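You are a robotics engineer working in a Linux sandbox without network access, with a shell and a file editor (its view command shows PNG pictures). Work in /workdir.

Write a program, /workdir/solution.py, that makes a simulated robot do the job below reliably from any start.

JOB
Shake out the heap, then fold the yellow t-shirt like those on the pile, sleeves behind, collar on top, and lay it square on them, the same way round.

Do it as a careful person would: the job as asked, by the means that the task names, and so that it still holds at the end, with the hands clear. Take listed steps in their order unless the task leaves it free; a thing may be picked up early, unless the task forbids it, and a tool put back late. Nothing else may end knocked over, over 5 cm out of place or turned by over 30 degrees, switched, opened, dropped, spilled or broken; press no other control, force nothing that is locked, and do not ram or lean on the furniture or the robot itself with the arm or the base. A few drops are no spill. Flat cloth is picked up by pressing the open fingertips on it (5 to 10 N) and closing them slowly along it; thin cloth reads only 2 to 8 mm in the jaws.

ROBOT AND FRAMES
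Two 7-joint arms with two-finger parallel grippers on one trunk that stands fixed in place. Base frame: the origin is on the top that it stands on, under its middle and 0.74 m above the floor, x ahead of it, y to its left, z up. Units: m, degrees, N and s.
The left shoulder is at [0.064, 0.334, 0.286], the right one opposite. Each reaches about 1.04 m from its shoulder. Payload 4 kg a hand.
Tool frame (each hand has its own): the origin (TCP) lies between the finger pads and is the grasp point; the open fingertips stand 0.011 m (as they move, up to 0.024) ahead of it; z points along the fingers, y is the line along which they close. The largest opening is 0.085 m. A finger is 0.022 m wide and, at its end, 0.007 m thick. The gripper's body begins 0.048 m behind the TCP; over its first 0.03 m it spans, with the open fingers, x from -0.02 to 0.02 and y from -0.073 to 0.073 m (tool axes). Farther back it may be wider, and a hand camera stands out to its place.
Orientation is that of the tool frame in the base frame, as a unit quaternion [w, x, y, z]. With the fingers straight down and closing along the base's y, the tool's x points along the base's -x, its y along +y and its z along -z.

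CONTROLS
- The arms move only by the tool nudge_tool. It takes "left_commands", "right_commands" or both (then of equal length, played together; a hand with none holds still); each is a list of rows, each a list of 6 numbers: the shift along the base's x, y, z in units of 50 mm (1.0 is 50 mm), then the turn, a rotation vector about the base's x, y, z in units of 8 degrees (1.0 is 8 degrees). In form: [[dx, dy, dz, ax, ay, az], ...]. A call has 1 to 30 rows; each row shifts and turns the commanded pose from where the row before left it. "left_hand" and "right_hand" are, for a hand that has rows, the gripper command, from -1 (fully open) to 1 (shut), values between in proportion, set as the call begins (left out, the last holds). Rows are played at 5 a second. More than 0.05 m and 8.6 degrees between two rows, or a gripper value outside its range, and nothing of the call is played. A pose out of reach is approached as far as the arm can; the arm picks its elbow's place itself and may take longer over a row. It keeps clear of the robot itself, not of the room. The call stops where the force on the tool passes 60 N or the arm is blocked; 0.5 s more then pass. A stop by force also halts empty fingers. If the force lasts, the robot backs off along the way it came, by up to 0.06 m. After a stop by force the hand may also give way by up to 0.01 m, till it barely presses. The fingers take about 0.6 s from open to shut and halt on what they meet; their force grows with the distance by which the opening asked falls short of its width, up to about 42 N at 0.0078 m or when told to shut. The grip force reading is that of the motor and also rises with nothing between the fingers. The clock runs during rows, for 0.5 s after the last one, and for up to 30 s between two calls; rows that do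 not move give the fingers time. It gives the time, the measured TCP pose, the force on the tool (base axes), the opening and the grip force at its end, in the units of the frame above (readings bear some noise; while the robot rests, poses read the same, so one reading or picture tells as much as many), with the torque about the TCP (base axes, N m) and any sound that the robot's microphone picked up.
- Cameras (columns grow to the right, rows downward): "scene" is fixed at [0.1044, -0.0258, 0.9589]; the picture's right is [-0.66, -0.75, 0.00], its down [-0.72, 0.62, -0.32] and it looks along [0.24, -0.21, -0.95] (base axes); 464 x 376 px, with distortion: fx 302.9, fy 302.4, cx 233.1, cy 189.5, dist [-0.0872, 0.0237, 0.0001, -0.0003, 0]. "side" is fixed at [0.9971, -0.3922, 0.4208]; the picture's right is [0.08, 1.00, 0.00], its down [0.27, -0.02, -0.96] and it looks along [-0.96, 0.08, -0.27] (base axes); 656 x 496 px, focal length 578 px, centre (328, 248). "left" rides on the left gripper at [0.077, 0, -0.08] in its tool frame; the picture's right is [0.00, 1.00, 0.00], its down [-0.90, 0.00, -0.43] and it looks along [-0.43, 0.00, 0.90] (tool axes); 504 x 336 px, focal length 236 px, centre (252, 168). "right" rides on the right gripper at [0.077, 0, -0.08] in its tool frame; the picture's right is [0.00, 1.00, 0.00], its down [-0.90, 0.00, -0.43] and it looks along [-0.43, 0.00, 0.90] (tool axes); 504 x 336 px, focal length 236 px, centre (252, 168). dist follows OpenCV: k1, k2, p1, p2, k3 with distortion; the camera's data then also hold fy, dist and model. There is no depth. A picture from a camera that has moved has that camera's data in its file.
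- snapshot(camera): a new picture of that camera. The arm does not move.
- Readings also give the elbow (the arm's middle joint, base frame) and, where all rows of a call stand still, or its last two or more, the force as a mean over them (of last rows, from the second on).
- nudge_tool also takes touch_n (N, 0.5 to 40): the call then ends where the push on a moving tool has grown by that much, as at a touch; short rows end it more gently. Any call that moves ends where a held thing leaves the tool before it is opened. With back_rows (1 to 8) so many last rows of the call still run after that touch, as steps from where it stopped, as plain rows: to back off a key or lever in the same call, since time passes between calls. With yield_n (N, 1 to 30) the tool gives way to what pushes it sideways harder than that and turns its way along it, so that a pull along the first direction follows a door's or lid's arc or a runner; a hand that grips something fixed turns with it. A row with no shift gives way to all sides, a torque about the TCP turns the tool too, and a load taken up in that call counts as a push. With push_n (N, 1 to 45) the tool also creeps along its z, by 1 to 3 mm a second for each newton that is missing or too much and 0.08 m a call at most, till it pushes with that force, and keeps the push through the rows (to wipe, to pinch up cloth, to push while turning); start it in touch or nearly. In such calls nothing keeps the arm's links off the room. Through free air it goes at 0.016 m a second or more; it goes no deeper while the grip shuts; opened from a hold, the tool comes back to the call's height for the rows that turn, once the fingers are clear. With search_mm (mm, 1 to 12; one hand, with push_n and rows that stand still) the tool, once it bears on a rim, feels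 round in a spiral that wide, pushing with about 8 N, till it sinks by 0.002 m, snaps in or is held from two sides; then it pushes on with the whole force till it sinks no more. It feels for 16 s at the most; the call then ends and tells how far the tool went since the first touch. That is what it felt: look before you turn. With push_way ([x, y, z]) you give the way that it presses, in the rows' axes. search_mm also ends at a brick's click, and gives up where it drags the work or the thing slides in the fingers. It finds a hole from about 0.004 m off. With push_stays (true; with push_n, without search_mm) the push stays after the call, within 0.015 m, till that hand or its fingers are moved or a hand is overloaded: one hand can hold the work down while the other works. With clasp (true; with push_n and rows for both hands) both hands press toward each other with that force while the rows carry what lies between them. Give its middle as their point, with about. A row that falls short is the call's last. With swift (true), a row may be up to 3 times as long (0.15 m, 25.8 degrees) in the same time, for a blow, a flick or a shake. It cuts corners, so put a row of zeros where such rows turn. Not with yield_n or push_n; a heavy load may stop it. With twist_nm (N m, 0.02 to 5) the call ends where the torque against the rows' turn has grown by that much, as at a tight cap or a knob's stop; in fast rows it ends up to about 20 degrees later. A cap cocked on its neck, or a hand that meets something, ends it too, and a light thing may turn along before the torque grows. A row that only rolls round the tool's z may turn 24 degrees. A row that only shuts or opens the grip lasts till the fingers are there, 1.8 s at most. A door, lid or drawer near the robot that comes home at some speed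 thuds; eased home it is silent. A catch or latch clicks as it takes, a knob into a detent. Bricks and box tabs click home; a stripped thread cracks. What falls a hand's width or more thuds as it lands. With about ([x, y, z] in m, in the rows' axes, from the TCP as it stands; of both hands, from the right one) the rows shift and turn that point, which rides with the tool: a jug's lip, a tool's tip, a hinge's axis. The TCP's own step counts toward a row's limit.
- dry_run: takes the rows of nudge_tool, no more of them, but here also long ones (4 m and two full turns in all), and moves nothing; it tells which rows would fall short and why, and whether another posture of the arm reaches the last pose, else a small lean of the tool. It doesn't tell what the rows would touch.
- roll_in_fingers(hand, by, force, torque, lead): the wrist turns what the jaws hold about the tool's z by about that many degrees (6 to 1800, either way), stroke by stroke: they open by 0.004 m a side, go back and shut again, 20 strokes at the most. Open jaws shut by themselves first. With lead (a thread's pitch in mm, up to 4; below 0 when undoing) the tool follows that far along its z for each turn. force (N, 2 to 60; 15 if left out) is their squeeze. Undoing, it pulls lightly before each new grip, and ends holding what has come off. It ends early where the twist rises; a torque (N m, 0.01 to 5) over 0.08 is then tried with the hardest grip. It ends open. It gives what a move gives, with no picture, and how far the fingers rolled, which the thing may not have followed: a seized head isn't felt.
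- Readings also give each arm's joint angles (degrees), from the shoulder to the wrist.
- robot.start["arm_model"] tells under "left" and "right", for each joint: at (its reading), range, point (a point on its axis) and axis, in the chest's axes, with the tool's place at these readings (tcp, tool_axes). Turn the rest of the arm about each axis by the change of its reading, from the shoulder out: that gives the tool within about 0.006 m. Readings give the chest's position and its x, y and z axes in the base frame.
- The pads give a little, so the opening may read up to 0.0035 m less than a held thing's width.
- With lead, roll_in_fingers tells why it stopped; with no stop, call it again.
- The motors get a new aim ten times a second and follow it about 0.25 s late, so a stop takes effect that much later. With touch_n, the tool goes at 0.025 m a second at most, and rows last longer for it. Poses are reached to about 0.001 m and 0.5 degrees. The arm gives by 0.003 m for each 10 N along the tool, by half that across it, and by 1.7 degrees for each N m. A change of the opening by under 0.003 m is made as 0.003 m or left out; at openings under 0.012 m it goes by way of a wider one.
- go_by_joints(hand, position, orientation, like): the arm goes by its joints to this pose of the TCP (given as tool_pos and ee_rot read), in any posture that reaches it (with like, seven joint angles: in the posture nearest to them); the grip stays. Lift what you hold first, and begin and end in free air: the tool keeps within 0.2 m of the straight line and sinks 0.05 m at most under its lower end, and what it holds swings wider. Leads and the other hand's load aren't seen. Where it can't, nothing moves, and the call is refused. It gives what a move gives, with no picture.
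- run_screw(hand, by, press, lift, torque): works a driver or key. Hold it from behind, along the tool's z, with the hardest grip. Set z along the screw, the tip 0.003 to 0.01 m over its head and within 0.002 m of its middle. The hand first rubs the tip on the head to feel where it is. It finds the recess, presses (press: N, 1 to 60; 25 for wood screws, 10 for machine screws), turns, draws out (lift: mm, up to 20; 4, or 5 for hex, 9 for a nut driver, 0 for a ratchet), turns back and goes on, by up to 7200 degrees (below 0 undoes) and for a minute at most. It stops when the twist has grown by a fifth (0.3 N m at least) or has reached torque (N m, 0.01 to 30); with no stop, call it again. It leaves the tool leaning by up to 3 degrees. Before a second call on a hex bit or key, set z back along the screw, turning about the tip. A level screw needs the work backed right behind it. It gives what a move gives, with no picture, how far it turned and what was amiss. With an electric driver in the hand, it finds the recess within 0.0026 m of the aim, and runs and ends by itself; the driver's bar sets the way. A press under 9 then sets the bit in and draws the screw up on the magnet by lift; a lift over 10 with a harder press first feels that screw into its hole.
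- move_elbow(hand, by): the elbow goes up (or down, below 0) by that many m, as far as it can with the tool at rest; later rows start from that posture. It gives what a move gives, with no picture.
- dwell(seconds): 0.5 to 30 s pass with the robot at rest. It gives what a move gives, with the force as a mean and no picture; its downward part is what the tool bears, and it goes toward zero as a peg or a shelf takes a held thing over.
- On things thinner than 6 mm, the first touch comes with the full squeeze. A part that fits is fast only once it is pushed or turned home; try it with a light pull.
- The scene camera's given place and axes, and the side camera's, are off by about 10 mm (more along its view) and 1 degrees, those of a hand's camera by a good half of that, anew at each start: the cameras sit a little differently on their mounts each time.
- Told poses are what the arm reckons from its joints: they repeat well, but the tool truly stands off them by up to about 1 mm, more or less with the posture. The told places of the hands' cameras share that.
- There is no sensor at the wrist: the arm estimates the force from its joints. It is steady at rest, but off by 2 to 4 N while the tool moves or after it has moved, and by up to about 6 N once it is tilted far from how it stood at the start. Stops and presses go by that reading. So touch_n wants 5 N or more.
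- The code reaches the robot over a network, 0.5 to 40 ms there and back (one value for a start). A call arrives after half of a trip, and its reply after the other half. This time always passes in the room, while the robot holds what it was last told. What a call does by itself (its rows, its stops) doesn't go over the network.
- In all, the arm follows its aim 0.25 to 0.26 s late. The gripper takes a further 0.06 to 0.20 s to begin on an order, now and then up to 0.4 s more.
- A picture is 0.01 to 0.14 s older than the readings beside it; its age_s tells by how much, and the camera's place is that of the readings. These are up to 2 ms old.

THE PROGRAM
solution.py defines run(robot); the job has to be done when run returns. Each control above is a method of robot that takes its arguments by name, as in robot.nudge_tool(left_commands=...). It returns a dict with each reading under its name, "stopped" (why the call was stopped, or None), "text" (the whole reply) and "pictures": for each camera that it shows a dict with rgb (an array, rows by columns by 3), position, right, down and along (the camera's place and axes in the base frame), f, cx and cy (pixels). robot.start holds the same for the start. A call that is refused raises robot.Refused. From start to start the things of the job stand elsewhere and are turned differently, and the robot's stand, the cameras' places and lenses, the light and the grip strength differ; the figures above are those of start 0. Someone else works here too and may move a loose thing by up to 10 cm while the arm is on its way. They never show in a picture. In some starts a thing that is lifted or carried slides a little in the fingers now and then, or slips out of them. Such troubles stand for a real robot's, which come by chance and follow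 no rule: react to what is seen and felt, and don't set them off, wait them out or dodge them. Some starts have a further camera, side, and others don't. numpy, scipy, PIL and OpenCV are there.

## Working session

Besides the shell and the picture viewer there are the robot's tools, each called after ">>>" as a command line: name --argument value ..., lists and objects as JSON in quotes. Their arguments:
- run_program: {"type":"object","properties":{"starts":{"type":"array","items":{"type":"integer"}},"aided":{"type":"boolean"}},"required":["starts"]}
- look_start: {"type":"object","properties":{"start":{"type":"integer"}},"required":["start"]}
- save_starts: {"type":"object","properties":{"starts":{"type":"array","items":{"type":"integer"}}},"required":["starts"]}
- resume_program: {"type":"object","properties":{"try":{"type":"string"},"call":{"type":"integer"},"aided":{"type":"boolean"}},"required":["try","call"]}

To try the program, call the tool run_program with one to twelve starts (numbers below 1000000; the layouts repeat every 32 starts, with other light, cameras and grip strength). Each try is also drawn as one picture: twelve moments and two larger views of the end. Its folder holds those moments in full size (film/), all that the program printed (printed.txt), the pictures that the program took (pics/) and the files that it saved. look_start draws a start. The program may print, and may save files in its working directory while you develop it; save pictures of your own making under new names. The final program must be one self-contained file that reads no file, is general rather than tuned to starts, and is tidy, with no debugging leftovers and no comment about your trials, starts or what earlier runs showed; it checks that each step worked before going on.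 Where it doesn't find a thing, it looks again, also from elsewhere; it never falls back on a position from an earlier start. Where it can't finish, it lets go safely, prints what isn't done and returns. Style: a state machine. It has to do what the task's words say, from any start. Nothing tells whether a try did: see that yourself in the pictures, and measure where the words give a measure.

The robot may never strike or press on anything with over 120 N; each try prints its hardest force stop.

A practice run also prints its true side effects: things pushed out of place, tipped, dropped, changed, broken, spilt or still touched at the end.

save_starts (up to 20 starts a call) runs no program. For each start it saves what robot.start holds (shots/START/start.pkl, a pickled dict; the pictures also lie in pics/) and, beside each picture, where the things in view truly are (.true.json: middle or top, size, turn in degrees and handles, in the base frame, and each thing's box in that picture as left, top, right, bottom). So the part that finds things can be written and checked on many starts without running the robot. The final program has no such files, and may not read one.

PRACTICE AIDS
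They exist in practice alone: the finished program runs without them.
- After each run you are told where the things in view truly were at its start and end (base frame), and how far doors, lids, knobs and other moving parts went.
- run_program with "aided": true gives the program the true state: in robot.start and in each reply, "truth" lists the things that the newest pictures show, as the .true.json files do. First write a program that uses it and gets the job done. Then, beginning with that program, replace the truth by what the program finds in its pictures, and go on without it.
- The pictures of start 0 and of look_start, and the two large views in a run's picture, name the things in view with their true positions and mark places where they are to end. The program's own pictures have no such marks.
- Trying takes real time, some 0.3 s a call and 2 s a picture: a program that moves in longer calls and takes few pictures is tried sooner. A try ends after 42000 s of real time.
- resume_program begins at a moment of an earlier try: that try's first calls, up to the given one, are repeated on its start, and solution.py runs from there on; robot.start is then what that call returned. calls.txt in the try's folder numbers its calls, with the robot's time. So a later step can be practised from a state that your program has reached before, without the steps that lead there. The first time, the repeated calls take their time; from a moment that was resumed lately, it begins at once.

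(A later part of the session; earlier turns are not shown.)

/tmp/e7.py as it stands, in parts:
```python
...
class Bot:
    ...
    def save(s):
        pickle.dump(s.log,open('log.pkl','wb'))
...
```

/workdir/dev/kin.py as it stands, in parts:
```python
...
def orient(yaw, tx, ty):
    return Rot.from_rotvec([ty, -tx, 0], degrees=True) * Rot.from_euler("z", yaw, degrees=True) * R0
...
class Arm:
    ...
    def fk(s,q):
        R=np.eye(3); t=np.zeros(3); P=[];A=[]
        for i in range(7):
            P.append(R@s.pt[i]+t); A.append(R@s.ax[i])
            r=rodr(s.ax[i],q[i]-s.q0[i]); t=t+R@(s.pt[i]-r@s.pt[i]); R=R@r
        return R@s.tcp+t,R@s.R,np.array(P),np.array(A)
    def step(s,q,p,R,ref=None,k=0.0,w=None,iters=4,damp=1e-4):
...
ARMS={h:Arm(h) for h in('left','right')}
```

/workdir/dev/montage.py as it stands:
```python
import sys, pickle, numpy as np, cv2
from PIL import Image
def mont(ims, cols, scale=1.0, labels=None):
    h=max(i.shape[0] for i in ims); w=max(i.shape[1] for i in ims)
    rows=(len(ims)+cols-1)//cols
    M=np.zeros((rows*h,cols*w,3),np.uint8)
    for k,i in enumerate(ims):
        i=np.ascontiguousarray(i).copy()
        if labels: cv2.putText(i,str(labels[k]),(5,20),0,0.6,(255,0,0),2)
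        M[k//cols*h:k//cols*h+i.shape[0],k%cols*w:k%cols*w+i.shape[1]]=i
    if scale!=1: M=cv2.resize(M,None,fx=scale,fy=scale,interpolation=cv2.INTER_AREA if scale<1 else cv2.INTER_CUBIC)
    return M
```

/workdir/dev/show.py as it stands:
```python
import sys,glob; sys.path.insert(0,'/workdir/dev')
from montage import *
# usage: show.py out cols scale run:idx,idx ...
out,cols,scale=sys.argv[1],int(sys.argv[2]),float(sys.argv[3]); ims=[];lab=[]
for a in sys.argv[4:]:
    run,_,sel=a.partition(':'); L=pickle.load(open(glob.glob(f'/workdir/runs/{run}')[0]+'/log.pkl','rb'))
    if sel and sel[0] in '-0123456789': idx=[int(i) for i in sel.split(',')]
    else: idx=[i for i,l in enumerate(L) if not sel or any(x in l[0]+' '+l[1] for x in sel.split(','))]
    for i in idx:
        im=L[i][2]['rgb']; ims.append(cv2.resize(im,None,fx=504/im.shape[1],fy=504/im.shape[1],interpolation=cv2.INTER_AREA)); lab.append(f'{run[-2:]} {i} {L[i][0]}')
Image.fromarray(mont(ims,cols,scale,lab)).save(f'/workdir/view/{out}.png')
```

```bash
cd /workdir; python3 dev/show.py a 6 0.64 006_start0:1,5,9,16,17,19 006_start2:1,5,9,15,16,18 006_start3:1,5,9,18,19,21 006_start9:1,5,9,14,15,17; cp view/a.png view/b.png;  python3 dev/show.py a 6 0.64 006_start0:2,4,6,8,10,11 006_start2:2,4,6,8,10,11 006_start3:2,4,6,8,10,11 006_start9:2,4,6,8,10,11; for r in 006_start0 006_start2 006_start3 006_start9; do echo $r; grep -A1 'snap side hang\|snap side stretch' runs/$r/log.txt | grep truth | sed -n '1,3p;$p'; done
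```

```text
006_start0
      truth [[0.481, -0.362, 0.297], [0.492, -0.303, 0.358], [0.53, -0.373, 0.339], [0.449, -0.351, 0.193]] [0.521, -0.232, 0.256] 0.12 0.541
      truth [[0.41, -0.286, 0.308], [0.46, -0.28, 0.137], [0.479, -0.25, 0.15], [0.486, -0.302, 0.663]] [0.529, -0.324, 0.398] 0.11 0.674
      truth [[0.594, -0.344, 0.402], [0.491, -0.312, 0.654], [0.489, -0.297, 0.642], [0.494, -0.196, 0.138]] [0.495, -0.341, 0.358] 0.11 0.675
      truth [[0.522, -0.086, 0.434], [0.574, 0.149, 0.429], [0.563, 0.169, 0.42], [0.564, -0.377, 0.423]] [0.489, -0.11, 0.385] 0.25 0.449
006_start2
      truth [[0.531, -0.355, 0.141], [0.501, -0.316, 0.165], [0.444, -0.269, 0.349], [0.548, -0.294, 0.263]] [0.474, -0.257, 0.434] 0.1 0.526
      truth [[0.49, -0.297, 0.685], [0.551, -0.332, 0.368], [0.5, -0.274, 0.128], [0.525, -0.277, 0.324]] [0.52, -0.217, 0.199] 0.08 0.685
      truth [[0.439, -0.286, 0.105], [0.405, -0.243, 0.282], [0.491, -0.302, 0.673], [0.485, -0.36, 0.146]] [0.566, -0.314, 0.396] 0.09 0.678
      truth [[0.562, -0.268, 0.097], [0.555, 0.042, 0.114], [0.58, 0.143, 0.443], [0.556, -0.376, 0.431]] [0.602, -0.133, 0.397] 0.2 0.454
006_start3
      truth [[0.499, -0.318, 0.235], [0.513, -0.356, 0.302], [0.528, -0.354, 0.395], [0.431, -0.329, 0.242]] [0.486, -0.325, 0.492] 0.1 0.537
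      truth [[0.485, -0.299, 0.659], [0.523, -0.29, 0.388], [0.375, -0.252, 0.121], [0.511, -0.198, 0.31]] [0.445, -0.277, 0.19] 0.12 0.673
      truth [[0.435, -0.262, 0.109], [0.445, -0.21, 0.275], [0.482, -0.307, 0.651], [0.453, -0.325, 0.169]] [0.543, -0.3, 0.425] 0.1 0.67
      truth [[0.551, 0.14, -0.076], [0.534, 0.281, 0.062], [0.568, 0.224, 0.421], [0.57, 0.117, -0.002]] [0.599, 0.253, 0.198] 0.11 0.445
006_start9
      truth [[0.535, -0.305, 0.318], [0.506, -0.357, 0.388], [0.447, -0.293, 0.281], [0.553, -0.292, 0.247]] [0.415, -0.333, 0.285] 0.11 0.514
      truth [[0.545, -0.25, 0.252], [0.445, -0.325, 0.128], [0.487, -0.34, 0.256], [0.511, -0.336, 0.587]] [0.449, -0.354, 0.536] 0.09 0.675
      truth [[0.52, -0.29, 0.352], [0.478, -0.299, 0.668], [0.468, -0.281, 0.678], [0.418, -0.272, 0.177]] [0.4, -0.254, 0.402] 0.09 0.678
      truth [[0.578, -0.082, 0.233], [0.571, 0.116, 0.44], [0.557, 0.12, 0.46], [0.577, -0.371, 0.432]] [0.539, -0.116, 0.35] 0.21 0.46
```

View /workdir/view/b.png

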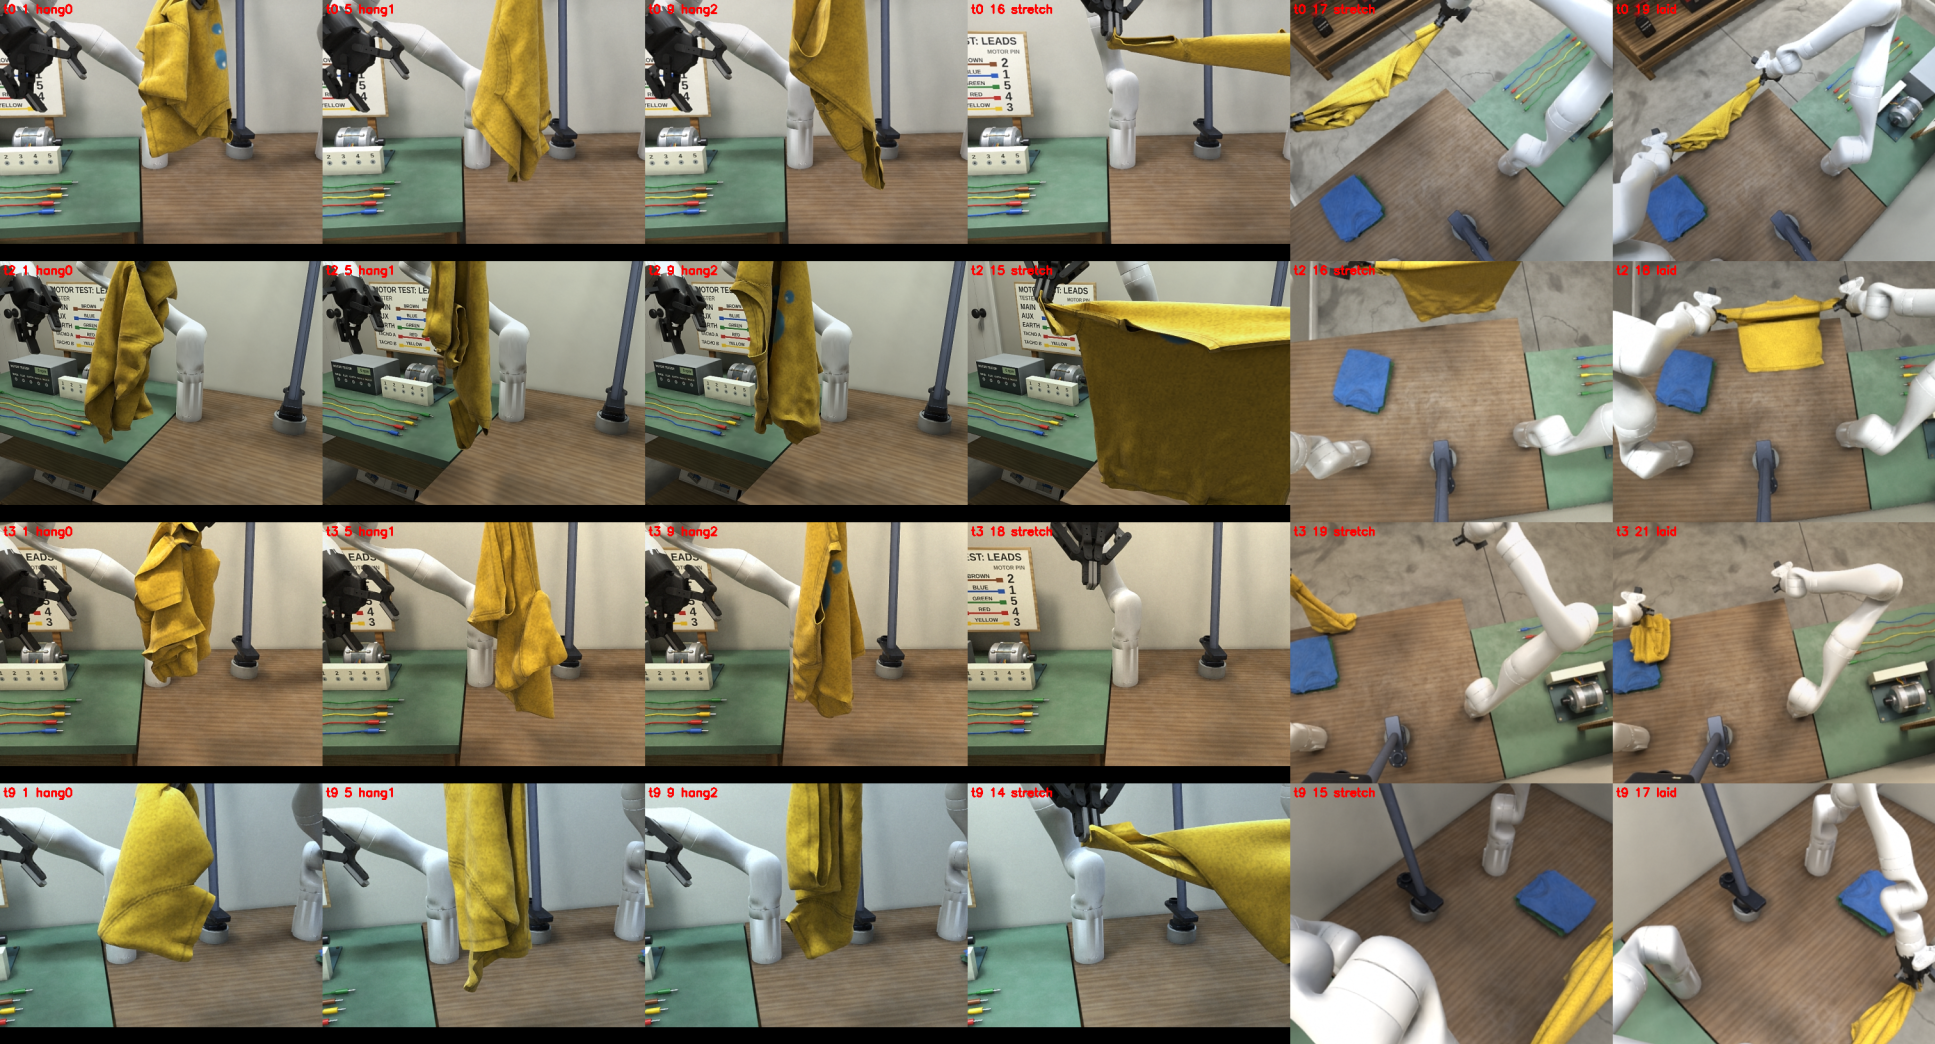

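View /workdir/view/a.png

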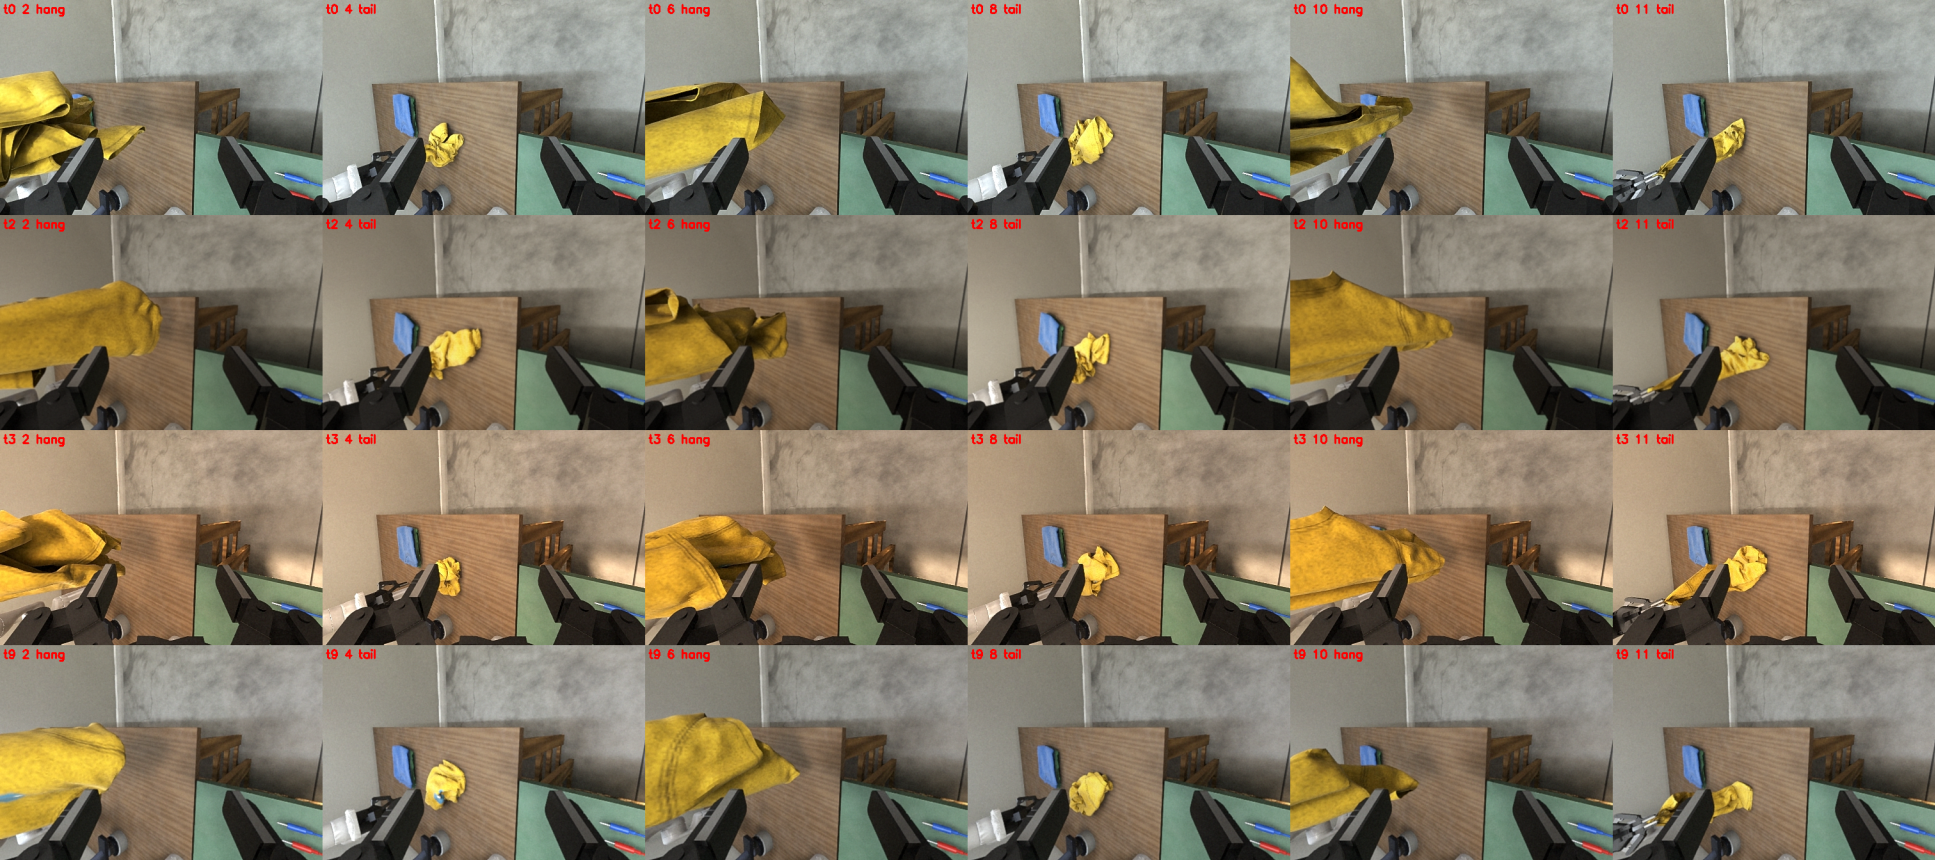

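```bash
cd /workdir; python3 - <<'E'
import pickle,numpy as np
P=pickle.load(open('dev/piles.pkl','rb')); print(type(P), P[0] if not isinstance(P,dict) else list(P.items())[0])
E
cat shots/1/pics/*scene*.true.json | head -c 1500; ls shots/1 shots/1/pics
```

```text
<class 'dict'> (1, (0.373, 0.204, -6.0))
{"time_s": 0.0, "things": [{"name": "yellow t-shirt", "centre": [0.325, -0.164, 0.037], "corners": [[0.422, -0.163, 0.066], [0.304, -0.04, 0.01], [0.218, -0.166, 0.003], [0.345, -0.263, 0.014]], "top_z": 0.119, "own_corners": [[0.337, -0.232, 0.002], [0.307, -0.187, 0.002], [0.315, -0.054, 0.001], [0.388, -0.178, 0.005]], "lies_open": 0.16, "neck": [0.332, -0.13, 0.058], "box": [151, 147, 234, 230]}, {"name": "blue plug", "centre": [0.345, -0.614, 0.006], "size": [0.013, 0.013, 0.058], "yaw": 90.0, "tilt": 90, "foot_top_z": [0.0, 0.013]}, {"name": "red plug", "centre": [0.307, -0.626, 0.006], "size": [0.013, 0.013, 0.058], "yaw": 90.0, "tilt": 90, "foot_top_z": [0.0, 0.013]}, {"name": "yellow plug", "centre": [0.269, -0.614, 0.006], "size": [0.013, 0.013, 0.058], "yaw": 90.0, "tilt": 90, "foot_top_z": [0.0, 0.013]}, {"name": "brown plug", "centre": [0.231, -0.626, 0.006], "size": [0.013, 0.013, 0.058], "yaw": 90.0, "tilt": 90, "foot_top_z": [0.0, 0.013], "box": [372, 255, 384, 261]}, {"name": "green plug", "centre": [0.193, -0.602, 0.006], "size": [0.013, 0.013, 0.058], "yaw": 90.0, "tilt": 90, "foot_top_z": [0.0, 0.013], "box": [359, 267, 374, 274]}, {"name": "folded blue t-shirt", "centre": [0.373, 0.204, 0.031], "size": [0.215, 0.244, 0.021], "yaw": 84.0, "tilt": 0, "foot_top_z": [0.021, 0.041], "box": [20, 102, 114, 196]}]}shots/1:
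pics
start.pkl

shots/1/pics:
000_left.json
000_left.png
000_left.true.json
000_right.json
000_right.png
000_right.true.json
000_scene.json
000_scene.png
000_scene.true.json
000_side.json
000_side.png
000_side.true.json
```

```bash
cd /workdir; python3 - <<'E'
import pickle,numpy as np
P=pickle.load(open('dev/piles.pkl','rb'))
for k in sorted(P):
    x,y,a=P[k]; ev=np.array([np.cos(np.radians(a)),np.sin(np.radians(a))]); eu=np.array([-ev[1],ev[0]]); c=np.array([x,y])
    L=c-0.11*ev+0.075*eu; Rr=c+0.13*ev-0.075*eu; Rn=c-0.11*ev-0.075*eu
    print(k,P[k],'L',L.round(3),'dbase %.3f'%np.linalg.norm(L-[0.064,0.334]),'Rfar %.2f Rnear %.2f'%(np.linalg.norm(Rr-[0.064,-0.334]),np.linalg.norm(Rn-[0.064,-0.334])), Rn.round(2))
E
```

```text
1 (0.373, 0.204, -6.0) L [0.271 0.29 ] dbase 0.212 Rfar 0.62 Rnear 0.51 [0.26 0.14]
11 (0.296, 0.205, 7.0) L [0.178 0.266] dbase 0.132 Rfar 0.61 Rnear 0.47 [0.2  0.12]
12 (0.391, 0.222, 7.0) L [0.273 0.283] dbase 0.215 Rfar 0.68 Rnear 0.52 [0.29 0.13]
15 (0.302, 0.21, 3.0) L [0.188 0.279] dbase 0.136 Rfar 0.60 Rnear 0.48 [0.2  0.13]
18 (0.378, 0.231, 9.0) L [0.258 0.288] dbase 0.199 Rfar 0.68 Rnear 0.52 [0.28 0.14]
19 (0.307, 0.212, -10.0) L [0.212 0.305] dbase 0.151 Rfar 0.57 Rnear 0.51 [0.19 0.16]
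```

```bash
cd /workdir; python3 - <<'E'
import pickle,numpy as np,json,glob
P={};Gn={}
for k in range(32):
    for f in glob.glob(f'shots/{k}/pics/*.true.json'):
        for t in json.load(open(f))['things']:
            if 'folded blue' in t['name']: P[k]=(t['centre'][0],t['centre'][1],t['yaw']-90)
            if 'folded green' in t['name']: Gn[k]=(t['centre'][0],t['centre'][1],t['yaw']-90)
pickle.dump(P,open('dev/piles_all.pkl','wb'))
for k in sorted(P):
    x,y,a=P[k]; ev=np.array([np.cos(np.radians(a)),np.sin(np.radians(a))]); eu=np.array([-ev[1],ev[0]]); c=np.array([x,y])
    L=c-0.11*ev+0.075*eu; Rr=c+0.13*ev-0.075*eu; Rn=c-0.11*ev-0.075*eu
    print(k,P[k],np.round(np.subtract(Gn.get(k,P[k]),P[k]),3),'L',L.round(3),'dbase %.3f'%np.linalg.norm(L-[0.064,0.334]),'Rfar %.2f Rnear %.2f'%(np.linalg.norm(Rr-[0.064,-0.334]),np.linalg.norm(Rn-[0.064,-0.334])), Rn.round(2))
for k in range(32):
    st=pickle.load(open(f'shots/{k}/start.pkl','rb')); print(k,np.round(st['arm_model']['left']['point'][0],3),np.round(st['chest position'],3),{c:np.round(p['position'],2).tolist() for c,p in st['pictures'].items() if c in('scene','side')})
E
```

```text
1 (0.373, 0.204, -6.0) [0. 0. 0.] L [0.271 0.29 ] dbase 0.212 Rfar 0.62 Rnear 0.51 [0.26 0.14]
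11 (0.296, 0.205, 7.0) [-0.012 -0.01  -2.   ] L [0.178 0.266] dbase 0.132 Rfar 0.61 Rnear 0.47 [0.2  0.12]
12 (0.391, 0.222, 7.0) [-0.013 -0.009 -3.   ] L [0.273 0.283] dbase 0.215 Rfar 0.68 Rnear 0.52 [0.29 0.13]
15 (0.302, 0.21, 3.0) [0. 0. 0.] L [0.188 0.279] dbase 0.136 Rfar 0.60 Rnear 0.48 [0.2  0.13]
18 (0.378, 0.231, 9.0) [-0.012 -0.012 -2.   ] L [0.258 0.288] dbase 0.199 Rfar 0.68 Rnear 0.52 [0.28 0.14]
19 (0.307, 0.212, -10.0) [0. 0. 0.] L [0.212 0.305] dbase 0.151 Rfar 0.57 Rnear 0.51 [0.19 0.16]
0 [ 0.06   0.33  -0.128] [-0.    -0.     0.286] {'scene': [0.1, -0.03, 0.96], 'side': [1.0, -0.39, 0.42]}
1 [ 0.06   0.33  -0.128] [-0.    -0.     0.286] {'scene': [0.02, -0.3, 1.0], 'side': [0.95, 0.01, 0.37]}
2 [ 0.06   0.33  -0.128] [-0.    -0.     0.286] {'scene': [0.09, -0.05, 0.99], 'side': [0.97, -0.01, 0.47]}
3 [ 0.06   0.33  -0.128] [0.    0.    0.286] {'scene': [-0.09, -0.18, 1.34], 'side': [0.98, -0.33, 0.5]}
4 [ 0.06   0.33  -0.128] [-0.     0.     0.286] {'scene': [0.07, -0.28, 0.97], 'side': [0.72, 0.3, 0.32]}
5 [ 0.06   0.33  -0.128] [-0.     0.     0.286] {'scene': [0.04, -0.16, 0.98], 'side': [0.98, -0.45, 0.48]}
6 [ 0.06   0.33  -0.128] [-0.    -0.     0.286] {'scene': [0.08, -0.36, 1.02], 'side': [0.89, -0.65, 0.55]}
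7 [ 0.06   0.33  -0.128] [ 0.    -0.     0.286] {'scene': [0.11, -0.34, 1.04], 'side': [1.03, -0.16, 0.37]}
8 [ 0.06   0.33  -0.128] [0.    0.    0.286] {'scene': [0.01, -0.26, 0.97], 'side': [0.95, -0.5, 0.52]}
9 [ 0.06   0.33  -0.128] [0.    0.    0.286] {'scene': [0.5, -0.39, 0.96], 'side': [0.96, -0.42, 0.48]}
10 [ 0.06   0.33  -0.128] [ 0.    -0.     0.286] {'scene': [0.31, -0.21, 1.02], 'side': [0.95, -0.47, 0.54]}
11 [ 0.06   0.33  -0.128] [ 0.    -0.     0.286] {'scene': [0.07, -0.17, 1.0], 'side': [0.99, -0.19, 0.53]}
12 [ 0.06   0.33  -0.128] [-0.     0.     0.286] {'scene': [0.11, -0.23, 1.05], 'side': [0.93, -0.62, 0.54]}
13 [ 0.06   0.33  -0.128] [ 0.    -0.     0.286] {'scene': [0.13, -0.06, 1.0], 'side': [1.0, -0.28, 0.54]}
14 [ 0.06   0.33  -0.128] [0.    0.    0.286] {'scene': [0.05, -0.06, 0.95], 'side': [0.95, -0.52, 0.42]}
15 [ 0.06   0.33  -0.128] [-0.     0.     0.286] {'scene': [0.12, -0.03, 0.97], 'side': [0.77, 0.3, 0.32]}
16 [ 0.06   0.33  -0.128] [ 0.    -0.     0.286] {'scene': [0.1, -0.12, 0.96], 'side': [0.87, -0.25, 0.52]}
17 [ 0.06   0.33  -0.128] [-0.     0.     0.286] {'scene': [0.34, -0.36, 1.02], 'side': [0.95, -0.66, 0.37]}
18 [ 0.06   0.33  -0.128] [-0.     0.     0.286] {'scene': [-0.03, -0.11, 0.98], 'side': [0.76, 0.66, 0.67]}
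19 [ 0.06   0.33  -0.128] [ 0.    -0.     0.286] {'scene': [-0.05, -0.3, 0.96], 'side': [0.95, -0.31, 0.52]}
20 [ 0.06   0.33  -0.128] [0.    0.    0.286] {'scene': [0.0, -0.29, 0.99], 'side': [0.98, -0.37, 0.44]}
21 [ 0.06   0.33  -0.128] [0.    0.    0.286] {'scene': [0.08, -0.23, 1.03], 'side': [1.05, -0.34, 0.46]}
22 [ 0.06   0.33  -0.128] [-0.    -0.     0.286] {'scene': [0.12, -0.28, 1.01], 'side': [0.95, -0.11, 0.5]}
23 [ 0.06   0.33  -0.128] [ 0.    -0.     0.286] {'scene': [0.05, -0.29, 1.04], 'side': [0.61, 0.4, 0.43]}
24 [ 0.06   0.33  -0.128] [ 0.    -0.     0.286] {'scene': [0.03, -0.23, 1.02], 'side': [1.19, -0.84, 0.66]}
25 [ 0.06   0.33  -0.128] [-0.     0.     0.286] {'scene': [0.12, -0.28, 1.04], 'side': [0.9, -0.67, 0.51]}
26 [ 0.06   0.33  -0.128] [-0.     0.     0.286] {'scene': [0.1, -0.09, 0.96], 'side': [0.7, 0.29, 0.41]}
27 [ 0.06   0.33  -0.128] [-0.    -0.     0.286] {'scene': [0.13, -0.29, 1.06], 'side': [0.91, -0.81, 0.36]}
28 [ 0.06   0.33  -0.128] [ 0.    -0.     0.286] {'scene': [0.09, 0.03, 0.98], 'side': [0.99, -0.4, 0.43]}
29 [ 0.06   0.33  -0.128] [0.    0.    0.286] {'scene': [0.13, -0.11, 0.99], 'side': [0.96, -0.48, 0.54]}
30 [ 0.06   0.33  -0.128] [-0.    -0.     0.286] {'scene': [0.62, -0.09, 1.32], 'side': [0.95, -0.61, 0.53]}
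31 [ 0.06   0.33  -0.128] [-0.    -0.     0.286] {'scene': [0.2, -0.1, 1.01], 'side': [0.9, -0.7, 0.36]}
```

```bash
cd /workdir; python3 - <<'E'
import pickle,numpy as np,json,glob,cv2,sys
sys.path.insert(0,'dev')
from montage import *
P=pickle.load(open('dev/piles_all.pkl','rb'))
for f in glob.glob('runs/00*/log.pkl'):
    k=int(f.split('start')[1].split('/')[0])
    for l in pickle.load(open(f,'rb')):
        for t in l[3] or []:
            if 'folded blue' in t['name']: P[k]=(t['centre'][0],t['centre'][1],t['yaw']-90)
for f in glob.glob('runs/00*/*/*.true.json'):
    k=int(f.split('start')[1].split('/')[0])
    for t in json.load(open(f))['things']:
        if 'folded blue' in t['name']: P[k]=(t['centre'][0],t['centre'][1],t['yaw']-90)
print(sorted(P.items()))
pickle.dump(P,open('dev/piles_all.pkl','wb'))
ims=[]
for k in range(32):
    pic=pickle.load(open(f'shots/{k}/start.pkl','rb'))['pictures']['scene']; ppm=450
    y,x=np.meshgrid(np.arange(0.55,0.03,-1/ppm),np.arange(0.58,0.0,-1/ppm))
    d=np.stack([x,y,np.full_like(x,0.04)],-1)-pic['position']; w=np.maximum(d@pic['along'],1e-3); a,b=(d@pic['right'])/w,(d@pic['down'])/w
    r2=a*a+b*b; D=pic.get('dist',[0]*5); s=1+D[0]*r2+D[1]*r2*r2
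    im=cv2.remap(pic['rgb'],(pic['cx']+pic['f']*a*s).astype(np.float32),(pic['cy']+pic['f']*b*s).astype(np.float32),cv2.INTER_LINEAR)
    for gx in np.arange(0,0.6,0.1):
        for gy in np.arange(0.1,0.6,0.1): cv2.circle(im,(int((0.55-gy)*ppm),int((0.58-gx)*ppm)),1,(255,255,0),-1)
    cv2.circle(im,(int(0.22*ppm),int(0.52*ppm)),int(0.046*ppm),(255,0,0),1)
    ims.append(im)
Image.fromarray(mont(ims,8,1,[str(k) for k in range(32)])).save('view/a.png')
E
```

```text
[(0, (0.375, 0.314, 0.0)), (1, (0.373, 0.204, -6.0)), (2, (0.344, 0.289, -18.0)), (3, (0.37, 0.315, 3.0)), (4, (0.359, 0.261, -12.0)), (5, (0.366, 0.319, -3.0)), (9, (0.329, 0.34, -2.0)), (10, (0.29, 0.334, 29.0)), (11, (0.296, 0.205, 7.0)), (12, (0.391, 0.222, 7.0)), (15, (0.302, 0.21, 3.0)), (18, (0.378, 0.231, 9.0)), (19, (0.307, 0.212, -10.0)), (20, (0.276, 0.348, 10.0)), (22, (0.395, 0.256, 6.0))]
```

View /workdir/view/a.png

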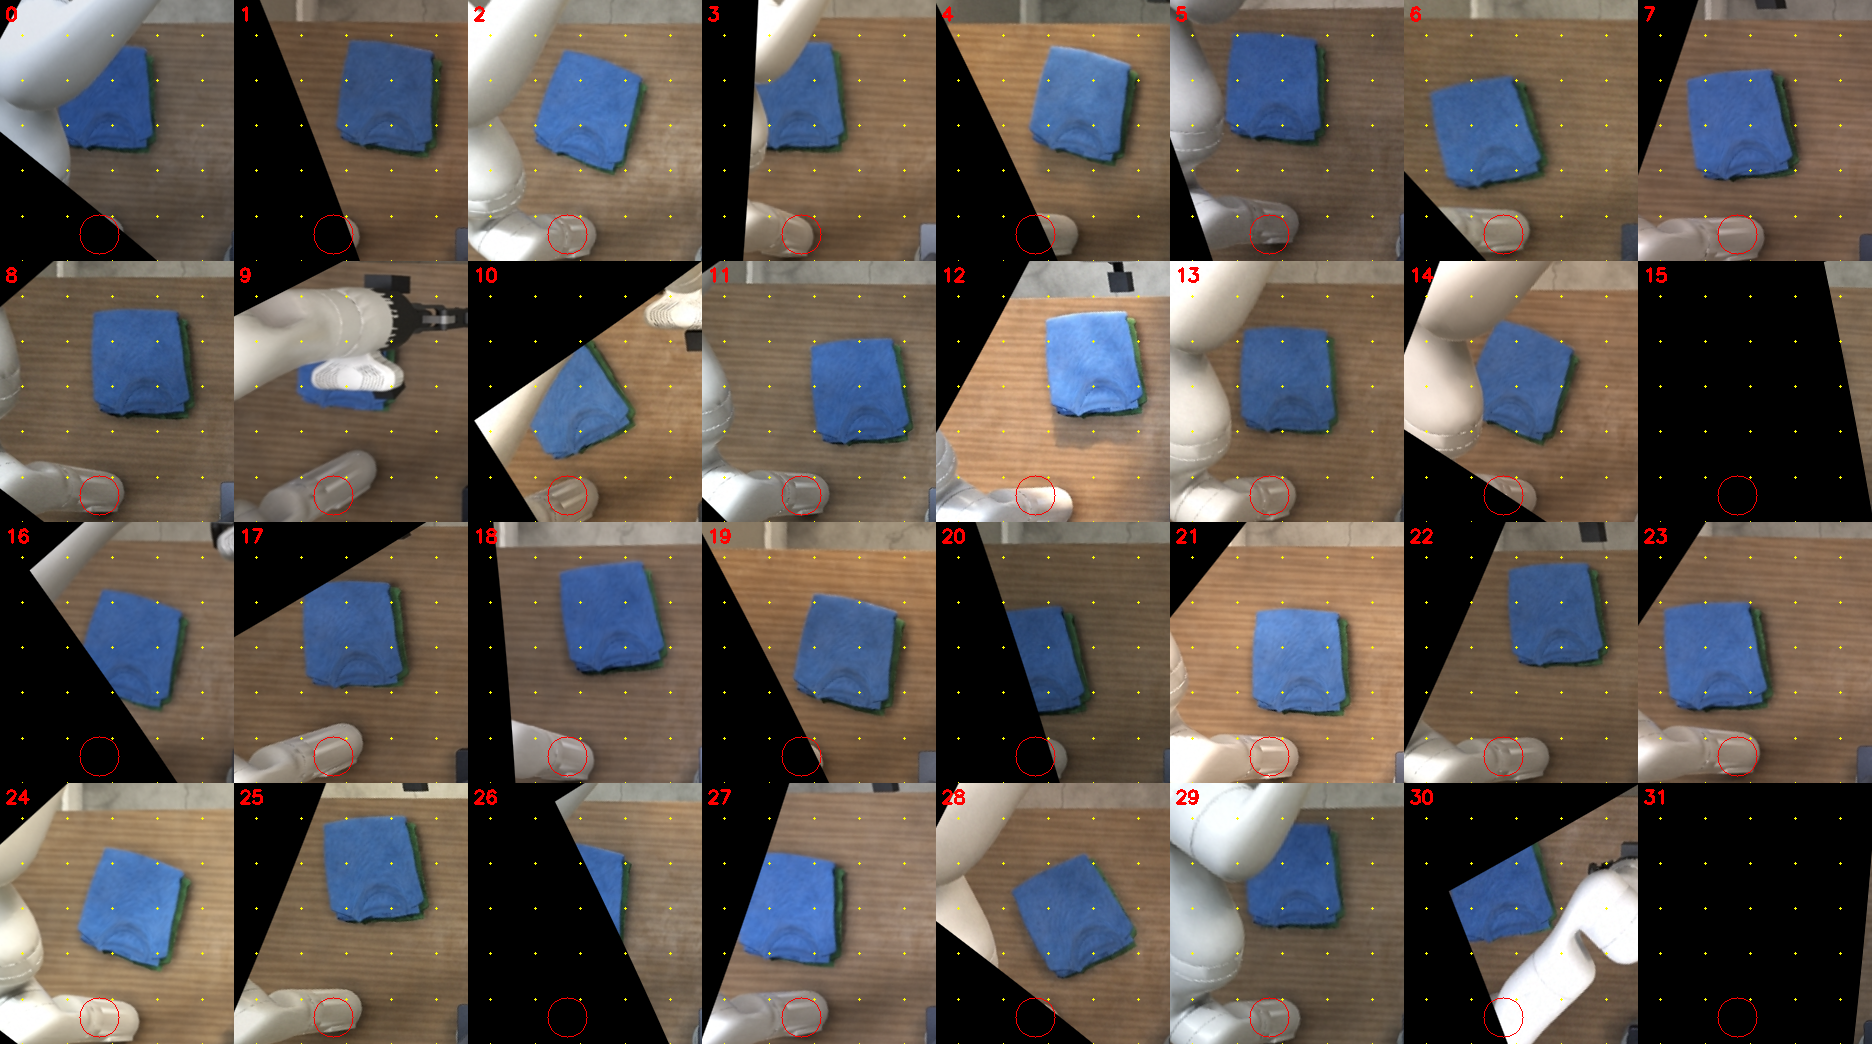

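```bash
cd /workdir; cat > dev/t2.py <<'E'
import sys; sys.path.insert(0,'/workdir/dev')
from kin import *
from clear import chain,clearance,samp
print(np.degrees(ARMS['left'].lim).round().tolist())
def T(x,y,z,yaw,tx=0,ty=0): return np.array([x,y,z,yaw,tx,ty],float)
def unit(d): return np.array([np.cos(np.radians(d)),np.sin(np.radians(d))])
def FT(o,phi,u,v,z,yaw,tu,tv): ev,eu=unit(phi),unit(phi+90); return T(*(np.array(o)+u*eu+v*ev),z,phi+yaw,*(tu*eu+tv*ev))
def up(h,q,n=60):
    A=ARMS[h]; p,R=A.fk(q)[:2]
    for i in range(n):
        x,Q,P,ax=A.fk(q); nv=np.linalg.svd(np.r_[np.cross(ax,x-P).T,ax.T])[2][-1]
        c=[A.step(q+0.05*g*nv,p,R) for g in(-1,1)]; z=[A.fk(k)[2][3][2] for k in c]
        if max(z)<=P[3][2]+1e-5: break
        q=c[int(np.argmax(z))]
    return q
def follow(h,way,q=None,show=True):
    A=ARMS[h]; st=pickle.load(open('/workdir/shots/0/start.pkl','rb'))
    if q is None: q=np.radians(st[h+'_joint angles'])
    p,R=A.fk(q)[:2]; cur=np.r_[p+0.024*R[:,2],-180,0,0]
    for k,w in enumerate(way):
        err=0
        for t in np.linspace(0,1,12)[1:]:
            g=cur+(w-cur)*t; R=orient(*g[3:]).as_matrix(); q=A.step(q,g[:3]-0.024*R[:,2],R,iters=6)
            x,Q=A.fk(q)[:2]; err=max(err,np.linalg.norm(x-g[:3]+0.024*R[:,2])+0.3*Rot.from_matrix(R@Q.T).magnitude())
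        cur=w
        if k<2: q=up(h,q)
        if show: print(h[0],np.round(w,2).tolist(),'q',np.degrees(q).round().astype(int).tolist(),'elb',A.fk(q)[2][3].round(2),'wd %.2f'%np.linalg.norm(A.fk(q)[2][5]-[0.06,0.33 if h=='left' else -0.33,0.286]),'ERR %.3f'%err if err>0.003 else '')
    return q
if __name__=='__main__':
  for pile in [(0.29,0.334,29),(0.344,0.289,-18),(0.373,0.204,-6)]:
   for h,s in(('left',1),('right',-1)):
    for y0,dy in ((0,-s),(-180*s,-s),(180*s,-s)):
        F=((0.49,-0.13),-5); G=(pile[:2],pile[2])
        way=[T(0.36,0.2*s-0.1,0.3,y0/2),FT(*F,0.1*s,0,0,y0,0,0),FT(*F,0.1*s,0,0.04,y0,-55*s,0),FT(*F,0.1*s,-0.08,0.27,y0+90*dy,-80*s,0),FT(*G,0.1*s,0.12,0.27,y0+90*dy,-80*s,0),FT(*G,0.1*s,-0.08,0.07,y0+170*dy,-55*s,0)]
        print(pile,y0); follow(h,way)
E
python3 dev/t2.py | head -90
```

```text
[[-175.0, 175.0], [-126.0, 126.0], [-175.0, 175.0], [2.0, 145.0], [-175.0, 175.0], [-117.0, 117.0], [-175.0, 175.0]]
(0.29, 0.334, 29) 0
l [0.36, 0.1, 0.3, 0.0, 0.0, 0.0] q [43, 10, 7, 93, -1, 78, -36] elb [0.12 0.29 0.7 ] wd 0.51 
l [0.5, -0.03, 0.0, -5.0, 0.0, 0.0] q [40, 52, 1, 79, -1, 48, -33] elb [0.32 0.12 0.54] wd 0.57 
l [0.5, -0.03, 0.04, -5.0, -4.79, -54.79] q [-20, 71, -52, 100, -19, 22, 19] elb [0.43 0.47 0.43] wd 0.47 
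l [0.42, -0.02, 0.27, -95.0, -6.97, -79.7] q [-40, 83, -89, 116, 14, 20, 73] elb [0.37 0.61 0.34] wd 0.39 
l [0.35, 0.48, 0.27, -61.0, 38.78, -69.97] q [-114, 90, -96, 103, 11, 73, 81] elb [-0.12  0.71  0.29] wd 0.46 
l [0.17, 0.38, 0.07, -141.0, 26.66, -48.1] q [-138, 115, -104, 134, 49, 90, 137] elb [-0.24  0.58  0.11] wd 0.29 
(0.29, 0.334, 29) -180
l [0.36, 0.1, 0.3, -90.0, 0.0, 0.0] q [43, 10, 7, 93, -1, 78, 54] elb [0.12 0.29 0.7 ] wd 0.51 
l [0.5, -0.03, 0.0, -185.0, 0.0, 0.0] q [40, 52, 1, 79, -1, 48, 147] elb [0.32 0.12 0.54] wd 0.57 
l [0.5, -0.03, 0.04, -185.0, -4.79, -54.79] q [-23, 77, -61, 100, 9, 21, 175] elb [0.43 0.5  0.39] wd 0.47 
l [0.42, -0.02, 0.27, -275.0, -6.97, -79.7] q [-12, 126, -152, 126, 94, 79, 175] elb [0.39 0.42 0.04] wd 0.34 ERR 0.070
l [0.35, 0.48, 0.27, -241.0, 38.78, -69.97] q [-76, 126, -175, 120, 53, 103, 175] elb [0.12 0.67 0.04] wd 0.38 ERR 0.137
l [0.17, 0.38, 0.07, -321.0, 26.66, -48.1] q [-31, 90, -175, 145, 30, 117, 175] elb [0.41 0.56 0.29] wd 0.24 ERR 0.375
(0.29, 0.334, 29) 180
l [0.36, 0.1, 0.3, 90.0, 0.0, 0.0] q [43, 10, 7, 93, -1, 78, -126] elb [0.12 0.29 0.7 ] wd 0.51 
l [0.5, -0.03, 0.0, 175.0, 0.0, 0.0] q [69, 66, 62, 81, -59, 69, -175] elb [ 0.21 -0.03  0.45] wd 0.57 
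l [0.5, -0.03, 0.04, 175.0, -4.79, -54.79] q [33, 61, 35, 102, -95, 83, -117] elb [0.37 0.13 0.49] wd 0.47 
l [0.42, -0.02, 0.27, 85.0, -6.97, -79.7] q [28, 42, 35, 119, -91, 103, -23] elb [0.32 0.2  0.59] wd 0.39 
l [0.35, 0.48, 0.27, 119.0, 38.78, -69.97] q [-54, 46, 30, 106, -51, 117, -10] elb [0.23 0.58 0.58] wd 0.46 
l [0.17, 0.38, 0.07, 39.0, 26.66, -48.1] q [-81, 48, 18, 136, -34, 59, 95] elb [0.1  0.64 0.57] wd 0.29 
(0.29, 0.334, 29) 0
r [0.36, -0.3, 0.3, 0.0, 0.0, 0.0] q [-10, 0, -15, 104, 0, 77, -5] elb [ 0.06 -0.34  0.71] wd 0.46 
r [0.48, -0.23, 0.0, -5.0, 0.0, 0.0] q [14, 41, 2, 109, -2, 30, -16] elb [ 0.33 -0.27  0.6 ] wd 0.44 
r [0.48, -0.23, 0.04, -5.0, 4.79, 54.79] q [-52, 66, -45, 108, -19, 37, 35] elb [ 0.29 -0.64  0.46] wd 0.44 
r [0.4, -0.22, 0.27, 85.0, 6.97, 79.7] q [-80, 81, -87, 117, 0, 47, 91] elb [ 0.12 -0.74  0.36] wd 0.38 
r [0.44, 0.3, 0.27, 119.0, -38.78, 69.97] q [10, 83, -81, 56, -1, 54, 87] elb [ 0.47 -0.27  0.34] wd 0.65 
r [0.27, 0.21, 0.07, 199.0, -26.66, 48.1] q [3, 79, -69, 104, 40, 18, 131] elb [ 0.47 -0.32  0.37] wd 0.45 
(0.29, 0.334, 29) 180
r [0.36, -0.3, 0.3, 90.0, 0.0, 0.0] q [-20, 0, -25, 103, 0, 77, 85] elb [ 0.06 -0.33  0.71] wd 0.46 
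r [0.48, -0.23, 0.0, 175.0, 0.0, 0.0] q [15, 41, 2, 109, -3, 30, 164] elb [ 0.33 -0.27  0.6 ] wd 0.44 
r [0.48, -0.23, 0.04, 175.0, 4.79, 54.79] q [-62, 81, -67, 107, 25, 37, 175] elb [ 0.25 -0.7   0.35] wd 0.44 
r [0.4, -0.22, 0.27, 265.0, 6.97, 79.7] q [-36, 126, -175, 127, 67, 98, 175] elb [ 0.33 -0.54  0.04] wd 0.34 ERR 0.073
r [0.44, 0.3, 0.27, 299.0, -38.78, 69.97] q [-2, 92, -96, 94, 96, 16, 175] elb [ 0.48 -0.36  0.28] wd 0.50 ERR 0.358
r [0.27, 0.21, 0.07, 379.0, -26.66, 48.1] q [7, 70, -58, 104, 170, -15, 175] elb [ 0.45 -0.29  0.44] wd 0.45 ERR 0.404
(0.29, 0.334, 29) -180
r [0.36, -0.3, 0.3, -90.0, 0.0, 0.0] q [0, 0, -5, 104, 0, 77, -95] elb [ 0.06 -0.34  0.71] wd 0.46 
r [0.48, -0.23, 0.0, -185.0, 0.0, 0.0] q [27, 42, 21, 110, -25, 33, -175] elb [ 0.31 -0.21  0.6 ] wd 0.44 
r [0.48, -0.23, 0.04, -185.0, 4.79, 54.79] q [-36, 56, -18, 108, -50, 50, -117] elb [ 0.34 -0.54  0.52] wd 0.44 
r [0.4, -0.22, 0.27, -95.0, 6.97, 79.7] q [-69, 52, -51, 118, -41, 64, -43] elb [ 0.17 -0.64  0.55] wd 0.38 
r [0.44, 0.3, 0.27, -61.0, -38.78, 69.97] q [15, 70, -48, 57, -41, 61, -73] elb [ 0.44 -0.23  0.43] wd 0.65 
r [0.27, 0.21, 0.07, 19.0, -26.66, 48.1] q [8, 69, -56, 104, -14, 15, -1] elb [ 0.45 -0.28  0.44] wd 0.45 
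(0.344, 0.289, -18) 0
l [0.36, 0.1, 0.3, 0.0, 0.0, 0.0] q [43, 10, 7, 93, -1, 78, -36] elb [0.12 0.29 0.7 ] wd 0.51 
l [0.5, -0.03, 0.0, -5.0, 0.0, 0.0] q [40, 52, 1, 79, -1, 48, -33] elb [0.32 0.12 0.54] wd 0.57 
l [0.5, -0.03, 0.04, -5.0, -4.79, -54.79] q [-20, 71, -52, 100, -19, 22, 19] elb [0.43 0.47 0.43] wd 0.47 
l [0.42, -0.02, 0.27, -95.0, -6.97, -79.7] q [-40, 83, -89, 116, 14, 20, 73] elb [0.37 0.61 0.34] wd 0.39 
l [0.49, 0.35, 0.27, -108.0, -24.72, -76.08] q [-57, 90, -95, 63, 11, 103, 87] elb [0.28 0.69 0.3 ] wd 0.63 
l [0.3, 0.41, 0.07, -188.0, -17.0, -52.31] q [-82, 111, -109, 101, 50, 107, 156] elb [0.1  0.72 0.14] wd 0.47 
(0.344, 0.289, -18) -180
l [0.36, 0.1, 0.3, -90.0, 0.0, 0.0] q [43, 10, 7, 93, -1, 78, 54] elb [0.12 0.29 0.7 ] wd 0.51 
l [0.5, -0.03, 0.0, -185.0, 0.0, 0.0] q [40, 52, 1, 79, -1, 48, 147] elb [0.32 0.12 0.54] wd 0.57 
l [0.5, -0.03, 0.04, -185.0, -4.79, -54.79] q [-23, 77, -61, 100, 9, 21, 175] elb [0.43 0.5  0.39] wd 0.47 
l [0.42, -0.02, 0.27, -275.0, -6.97, -79.7] q [-12, 126, -152, 126, 94, 79, 175] elb [0.39 0.42 0.04] wd 0.34 ERR 0.070
l [0.49, 0.35, 0.27, -288.0, -24.72, -76.08] q [-35, 114, -175, 94, 51, 117, 175] elb [0.36 0.57 0.11] wd 0.51 ERR 0.258
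l [0.3, 0.41, 0.07, -368.0, -17.0, -52.31] q [2, 87, -175, 145, 19, 117, 175] elb [0.48 0.33 0.31] wd 0.24 ERR 0.460
(0.344, 0.289, -18) 180
l [0.36, 0.1, 0.3, 90.0, 0.0, 0.0] q [43, 10, 7, 93, -1, 78, -126] elb [0.12 0.29 0.7 ] wd 0.51 
l [0.5, -0.03, 0.0, 175.0, 0.0, 0.0] q [69, 66, 62, 81, -59, 69, -175] elb [ 0.21 -0.03  0.45] wd 0.57 
l [0.5, -0.03, 0.04, 175.0, -4.79, -54.79] q [33, 61, 35, 102, -95, 83, -117] elb [0.37 0.13 0.49] wd 0.47 
l [0.42, -0.02, 0.27, 85.0, -6.97, -79.7] q [28, 42, 35, 119, -91, 103, -23] elb [0.32 0.2  0.59] wd 0.39 
l [0.49, 0.35, 0.27, 72.0, -24.72, -76.08] q [-38, 60, -14, 64, -42, 117, -45] elb [0.34 0.56 0.49] wd 0.63 
l [0.3, 0.41, 0.07, -8.0, -17.0, -52.31] q [-64, 57, -28, 101, -5, 74, 49] elb [0.21 0.65 0.52] wd 0.47 
(0.344, 0.289, -18) 0
r [0.36, -0.3, 0.3, 0.0, 0.0, 0.0] q [-10, 0, -15, 104, 0, 77, -5] elb [ 0.06 -0.34  0.71] wd 0.46 
r [0.48, -0.23, 0.0, -5.0, 0.0, 0.0] q [14, 41, 2, 109, -2, 30, -16] elb [ 0.33 -0.27  0.6 ] wd 0.44 
r [0.48, -0.23, 0.04, -5.0, 4.79, 54.79] q [-52, 66, -45, 108, -19, 37, 35] elb [ 0.29 -0.64  0.46] wd 0.44 
r [0.4, -0.22, 0.27, 85.0, 6.97, 79.7] q [-80, 81, -87, 117, 0, 47, 91] elb [ 0.12 -0.74  0.36] wd 0.38 
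r [0.43, 0.16, 0.27, 72.0, 24.72, 76.08] q [-13, 77, -85, 129, -8, -42, 82] elb [ 0.45 -0.44  0.39] wd 0.32 
r [0.24, 0.22, 0.07, 152.0, 17.0, 52.31] q [39, 60, -46, 133, -20, -63, 125] elb [ 0.34 -0.11  0.5 ] wd 0.30 
(0.344, 0.289, -18) 180
r [0.36, -0.3, 0.3, 90.0, 0.0, 0.0] q [-20, 0, -25, 103, 0, 77, 85] elb [ 0.06 -0.33  0.71] wd 0.46 
r [0.48, -0.23, 0.0, 175.0, 0.0, 0.0] q [15, 41, 2, 109, -3, 30, 164] elb [ 0.33 -0.27  0.6 ] wd 0.44 
r [0.48, -0.23, 0.04, 175.0, 4.79, 54.79] q [-62, 81, -67, 107, 25, 37, 175] elb [ 0.25 -0.7   0.35] wd 0.44 
r [0.4, -0.22, 0.27, 265.0, 6.97, 79.7] q [-36, 126, -175, 127, 67, 98, 175] elb [ 0.33 -0.54  0.04] wd 0.34 ERR 0.073
r [0.43, 0.16, 0.27, 252.0, 24.72, 76.08] q [6, 121, -136, 130, 141, 76, 152] elb [ 0.42 -0.31  0.07] wd 0.32 ERR 0.052
r [0.24, 0.22, 0.07, 332.0, 17.0, 52.31] q [25, 97, -87, 132, 152, 88, 175] elb [ 0.44 -0.16  0.24] wd 0.30 
(0.344, 0.289, -18) -180
r [0.36, -0.3, 0.3, -90.0, 0.0, 0.0] q [0, 0, -5, 104, 0, 77, -95] elb [ 0.06 -0.34  0.71] wd 0.46 
r [0.48, -0.23, 0.0, -185.0, 0.0, 0.0] q [27, 42, 21, 110, -25, 33, -175] elb [ 0.31 -0.21  0.6 ] wd 0.44 
r [0.48, -0.23, 0.04, -185.0, 4.79, 54.79] q [-36, 56, -18, 108, -50, 50, -117] elb [ 0.34 -0.54  0.52] wd 0.44 
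r [0.4, -0.22, 0.27, -95.0, 6.97, 79.7] q [-69, 52, -51, 118, -41, 64, -43] elb [ 0.17 -0.64  0.55] wd 0.38 
r [0.43, 0.16, 0.27, -108.0, 24.72, 76.08] q [-4, 50, -54, 130, -154, 47, 28] elb [ 0.38 -0.36  0.56] wd 0.32 
r [0.24, 0.22, 0.07, -28.0, 17.0, 52.31] q [81, 47, 11, 134, -175, 56, 70] elb [ 0.12 -0.03  0.57] wd 0.30 
(0.373, 0.204, -6) 0
l [0.36, 0.1, 0.3, 0.0, 0.0, 0.0] q [43, 10, 7, 93, -1, 78, -36] elb [0.12 0.29 0.7 ] wd 0.51 
l [0.5, -0.03, 0.0, -5.0, 0.0, 0.0] q [40, 52, 1, 79, -1, 48, -33] elb [0.32 0.12 0.54] wd 0.57 
l [0.5, -0.03, 0.04, -5.0, -4.79, -54.79] q [-20, 71, -52, 100, -19, 22, 19] elb [0.43 0.47 0.43] wd 0.47 
l [0.42, -0.02, 0.27, -95.0, -6.97, -79.7] q [-40, 83, -89, 116, 14, 20, 73] elb [0.37 0.61 0.34] wd 0.39 
```

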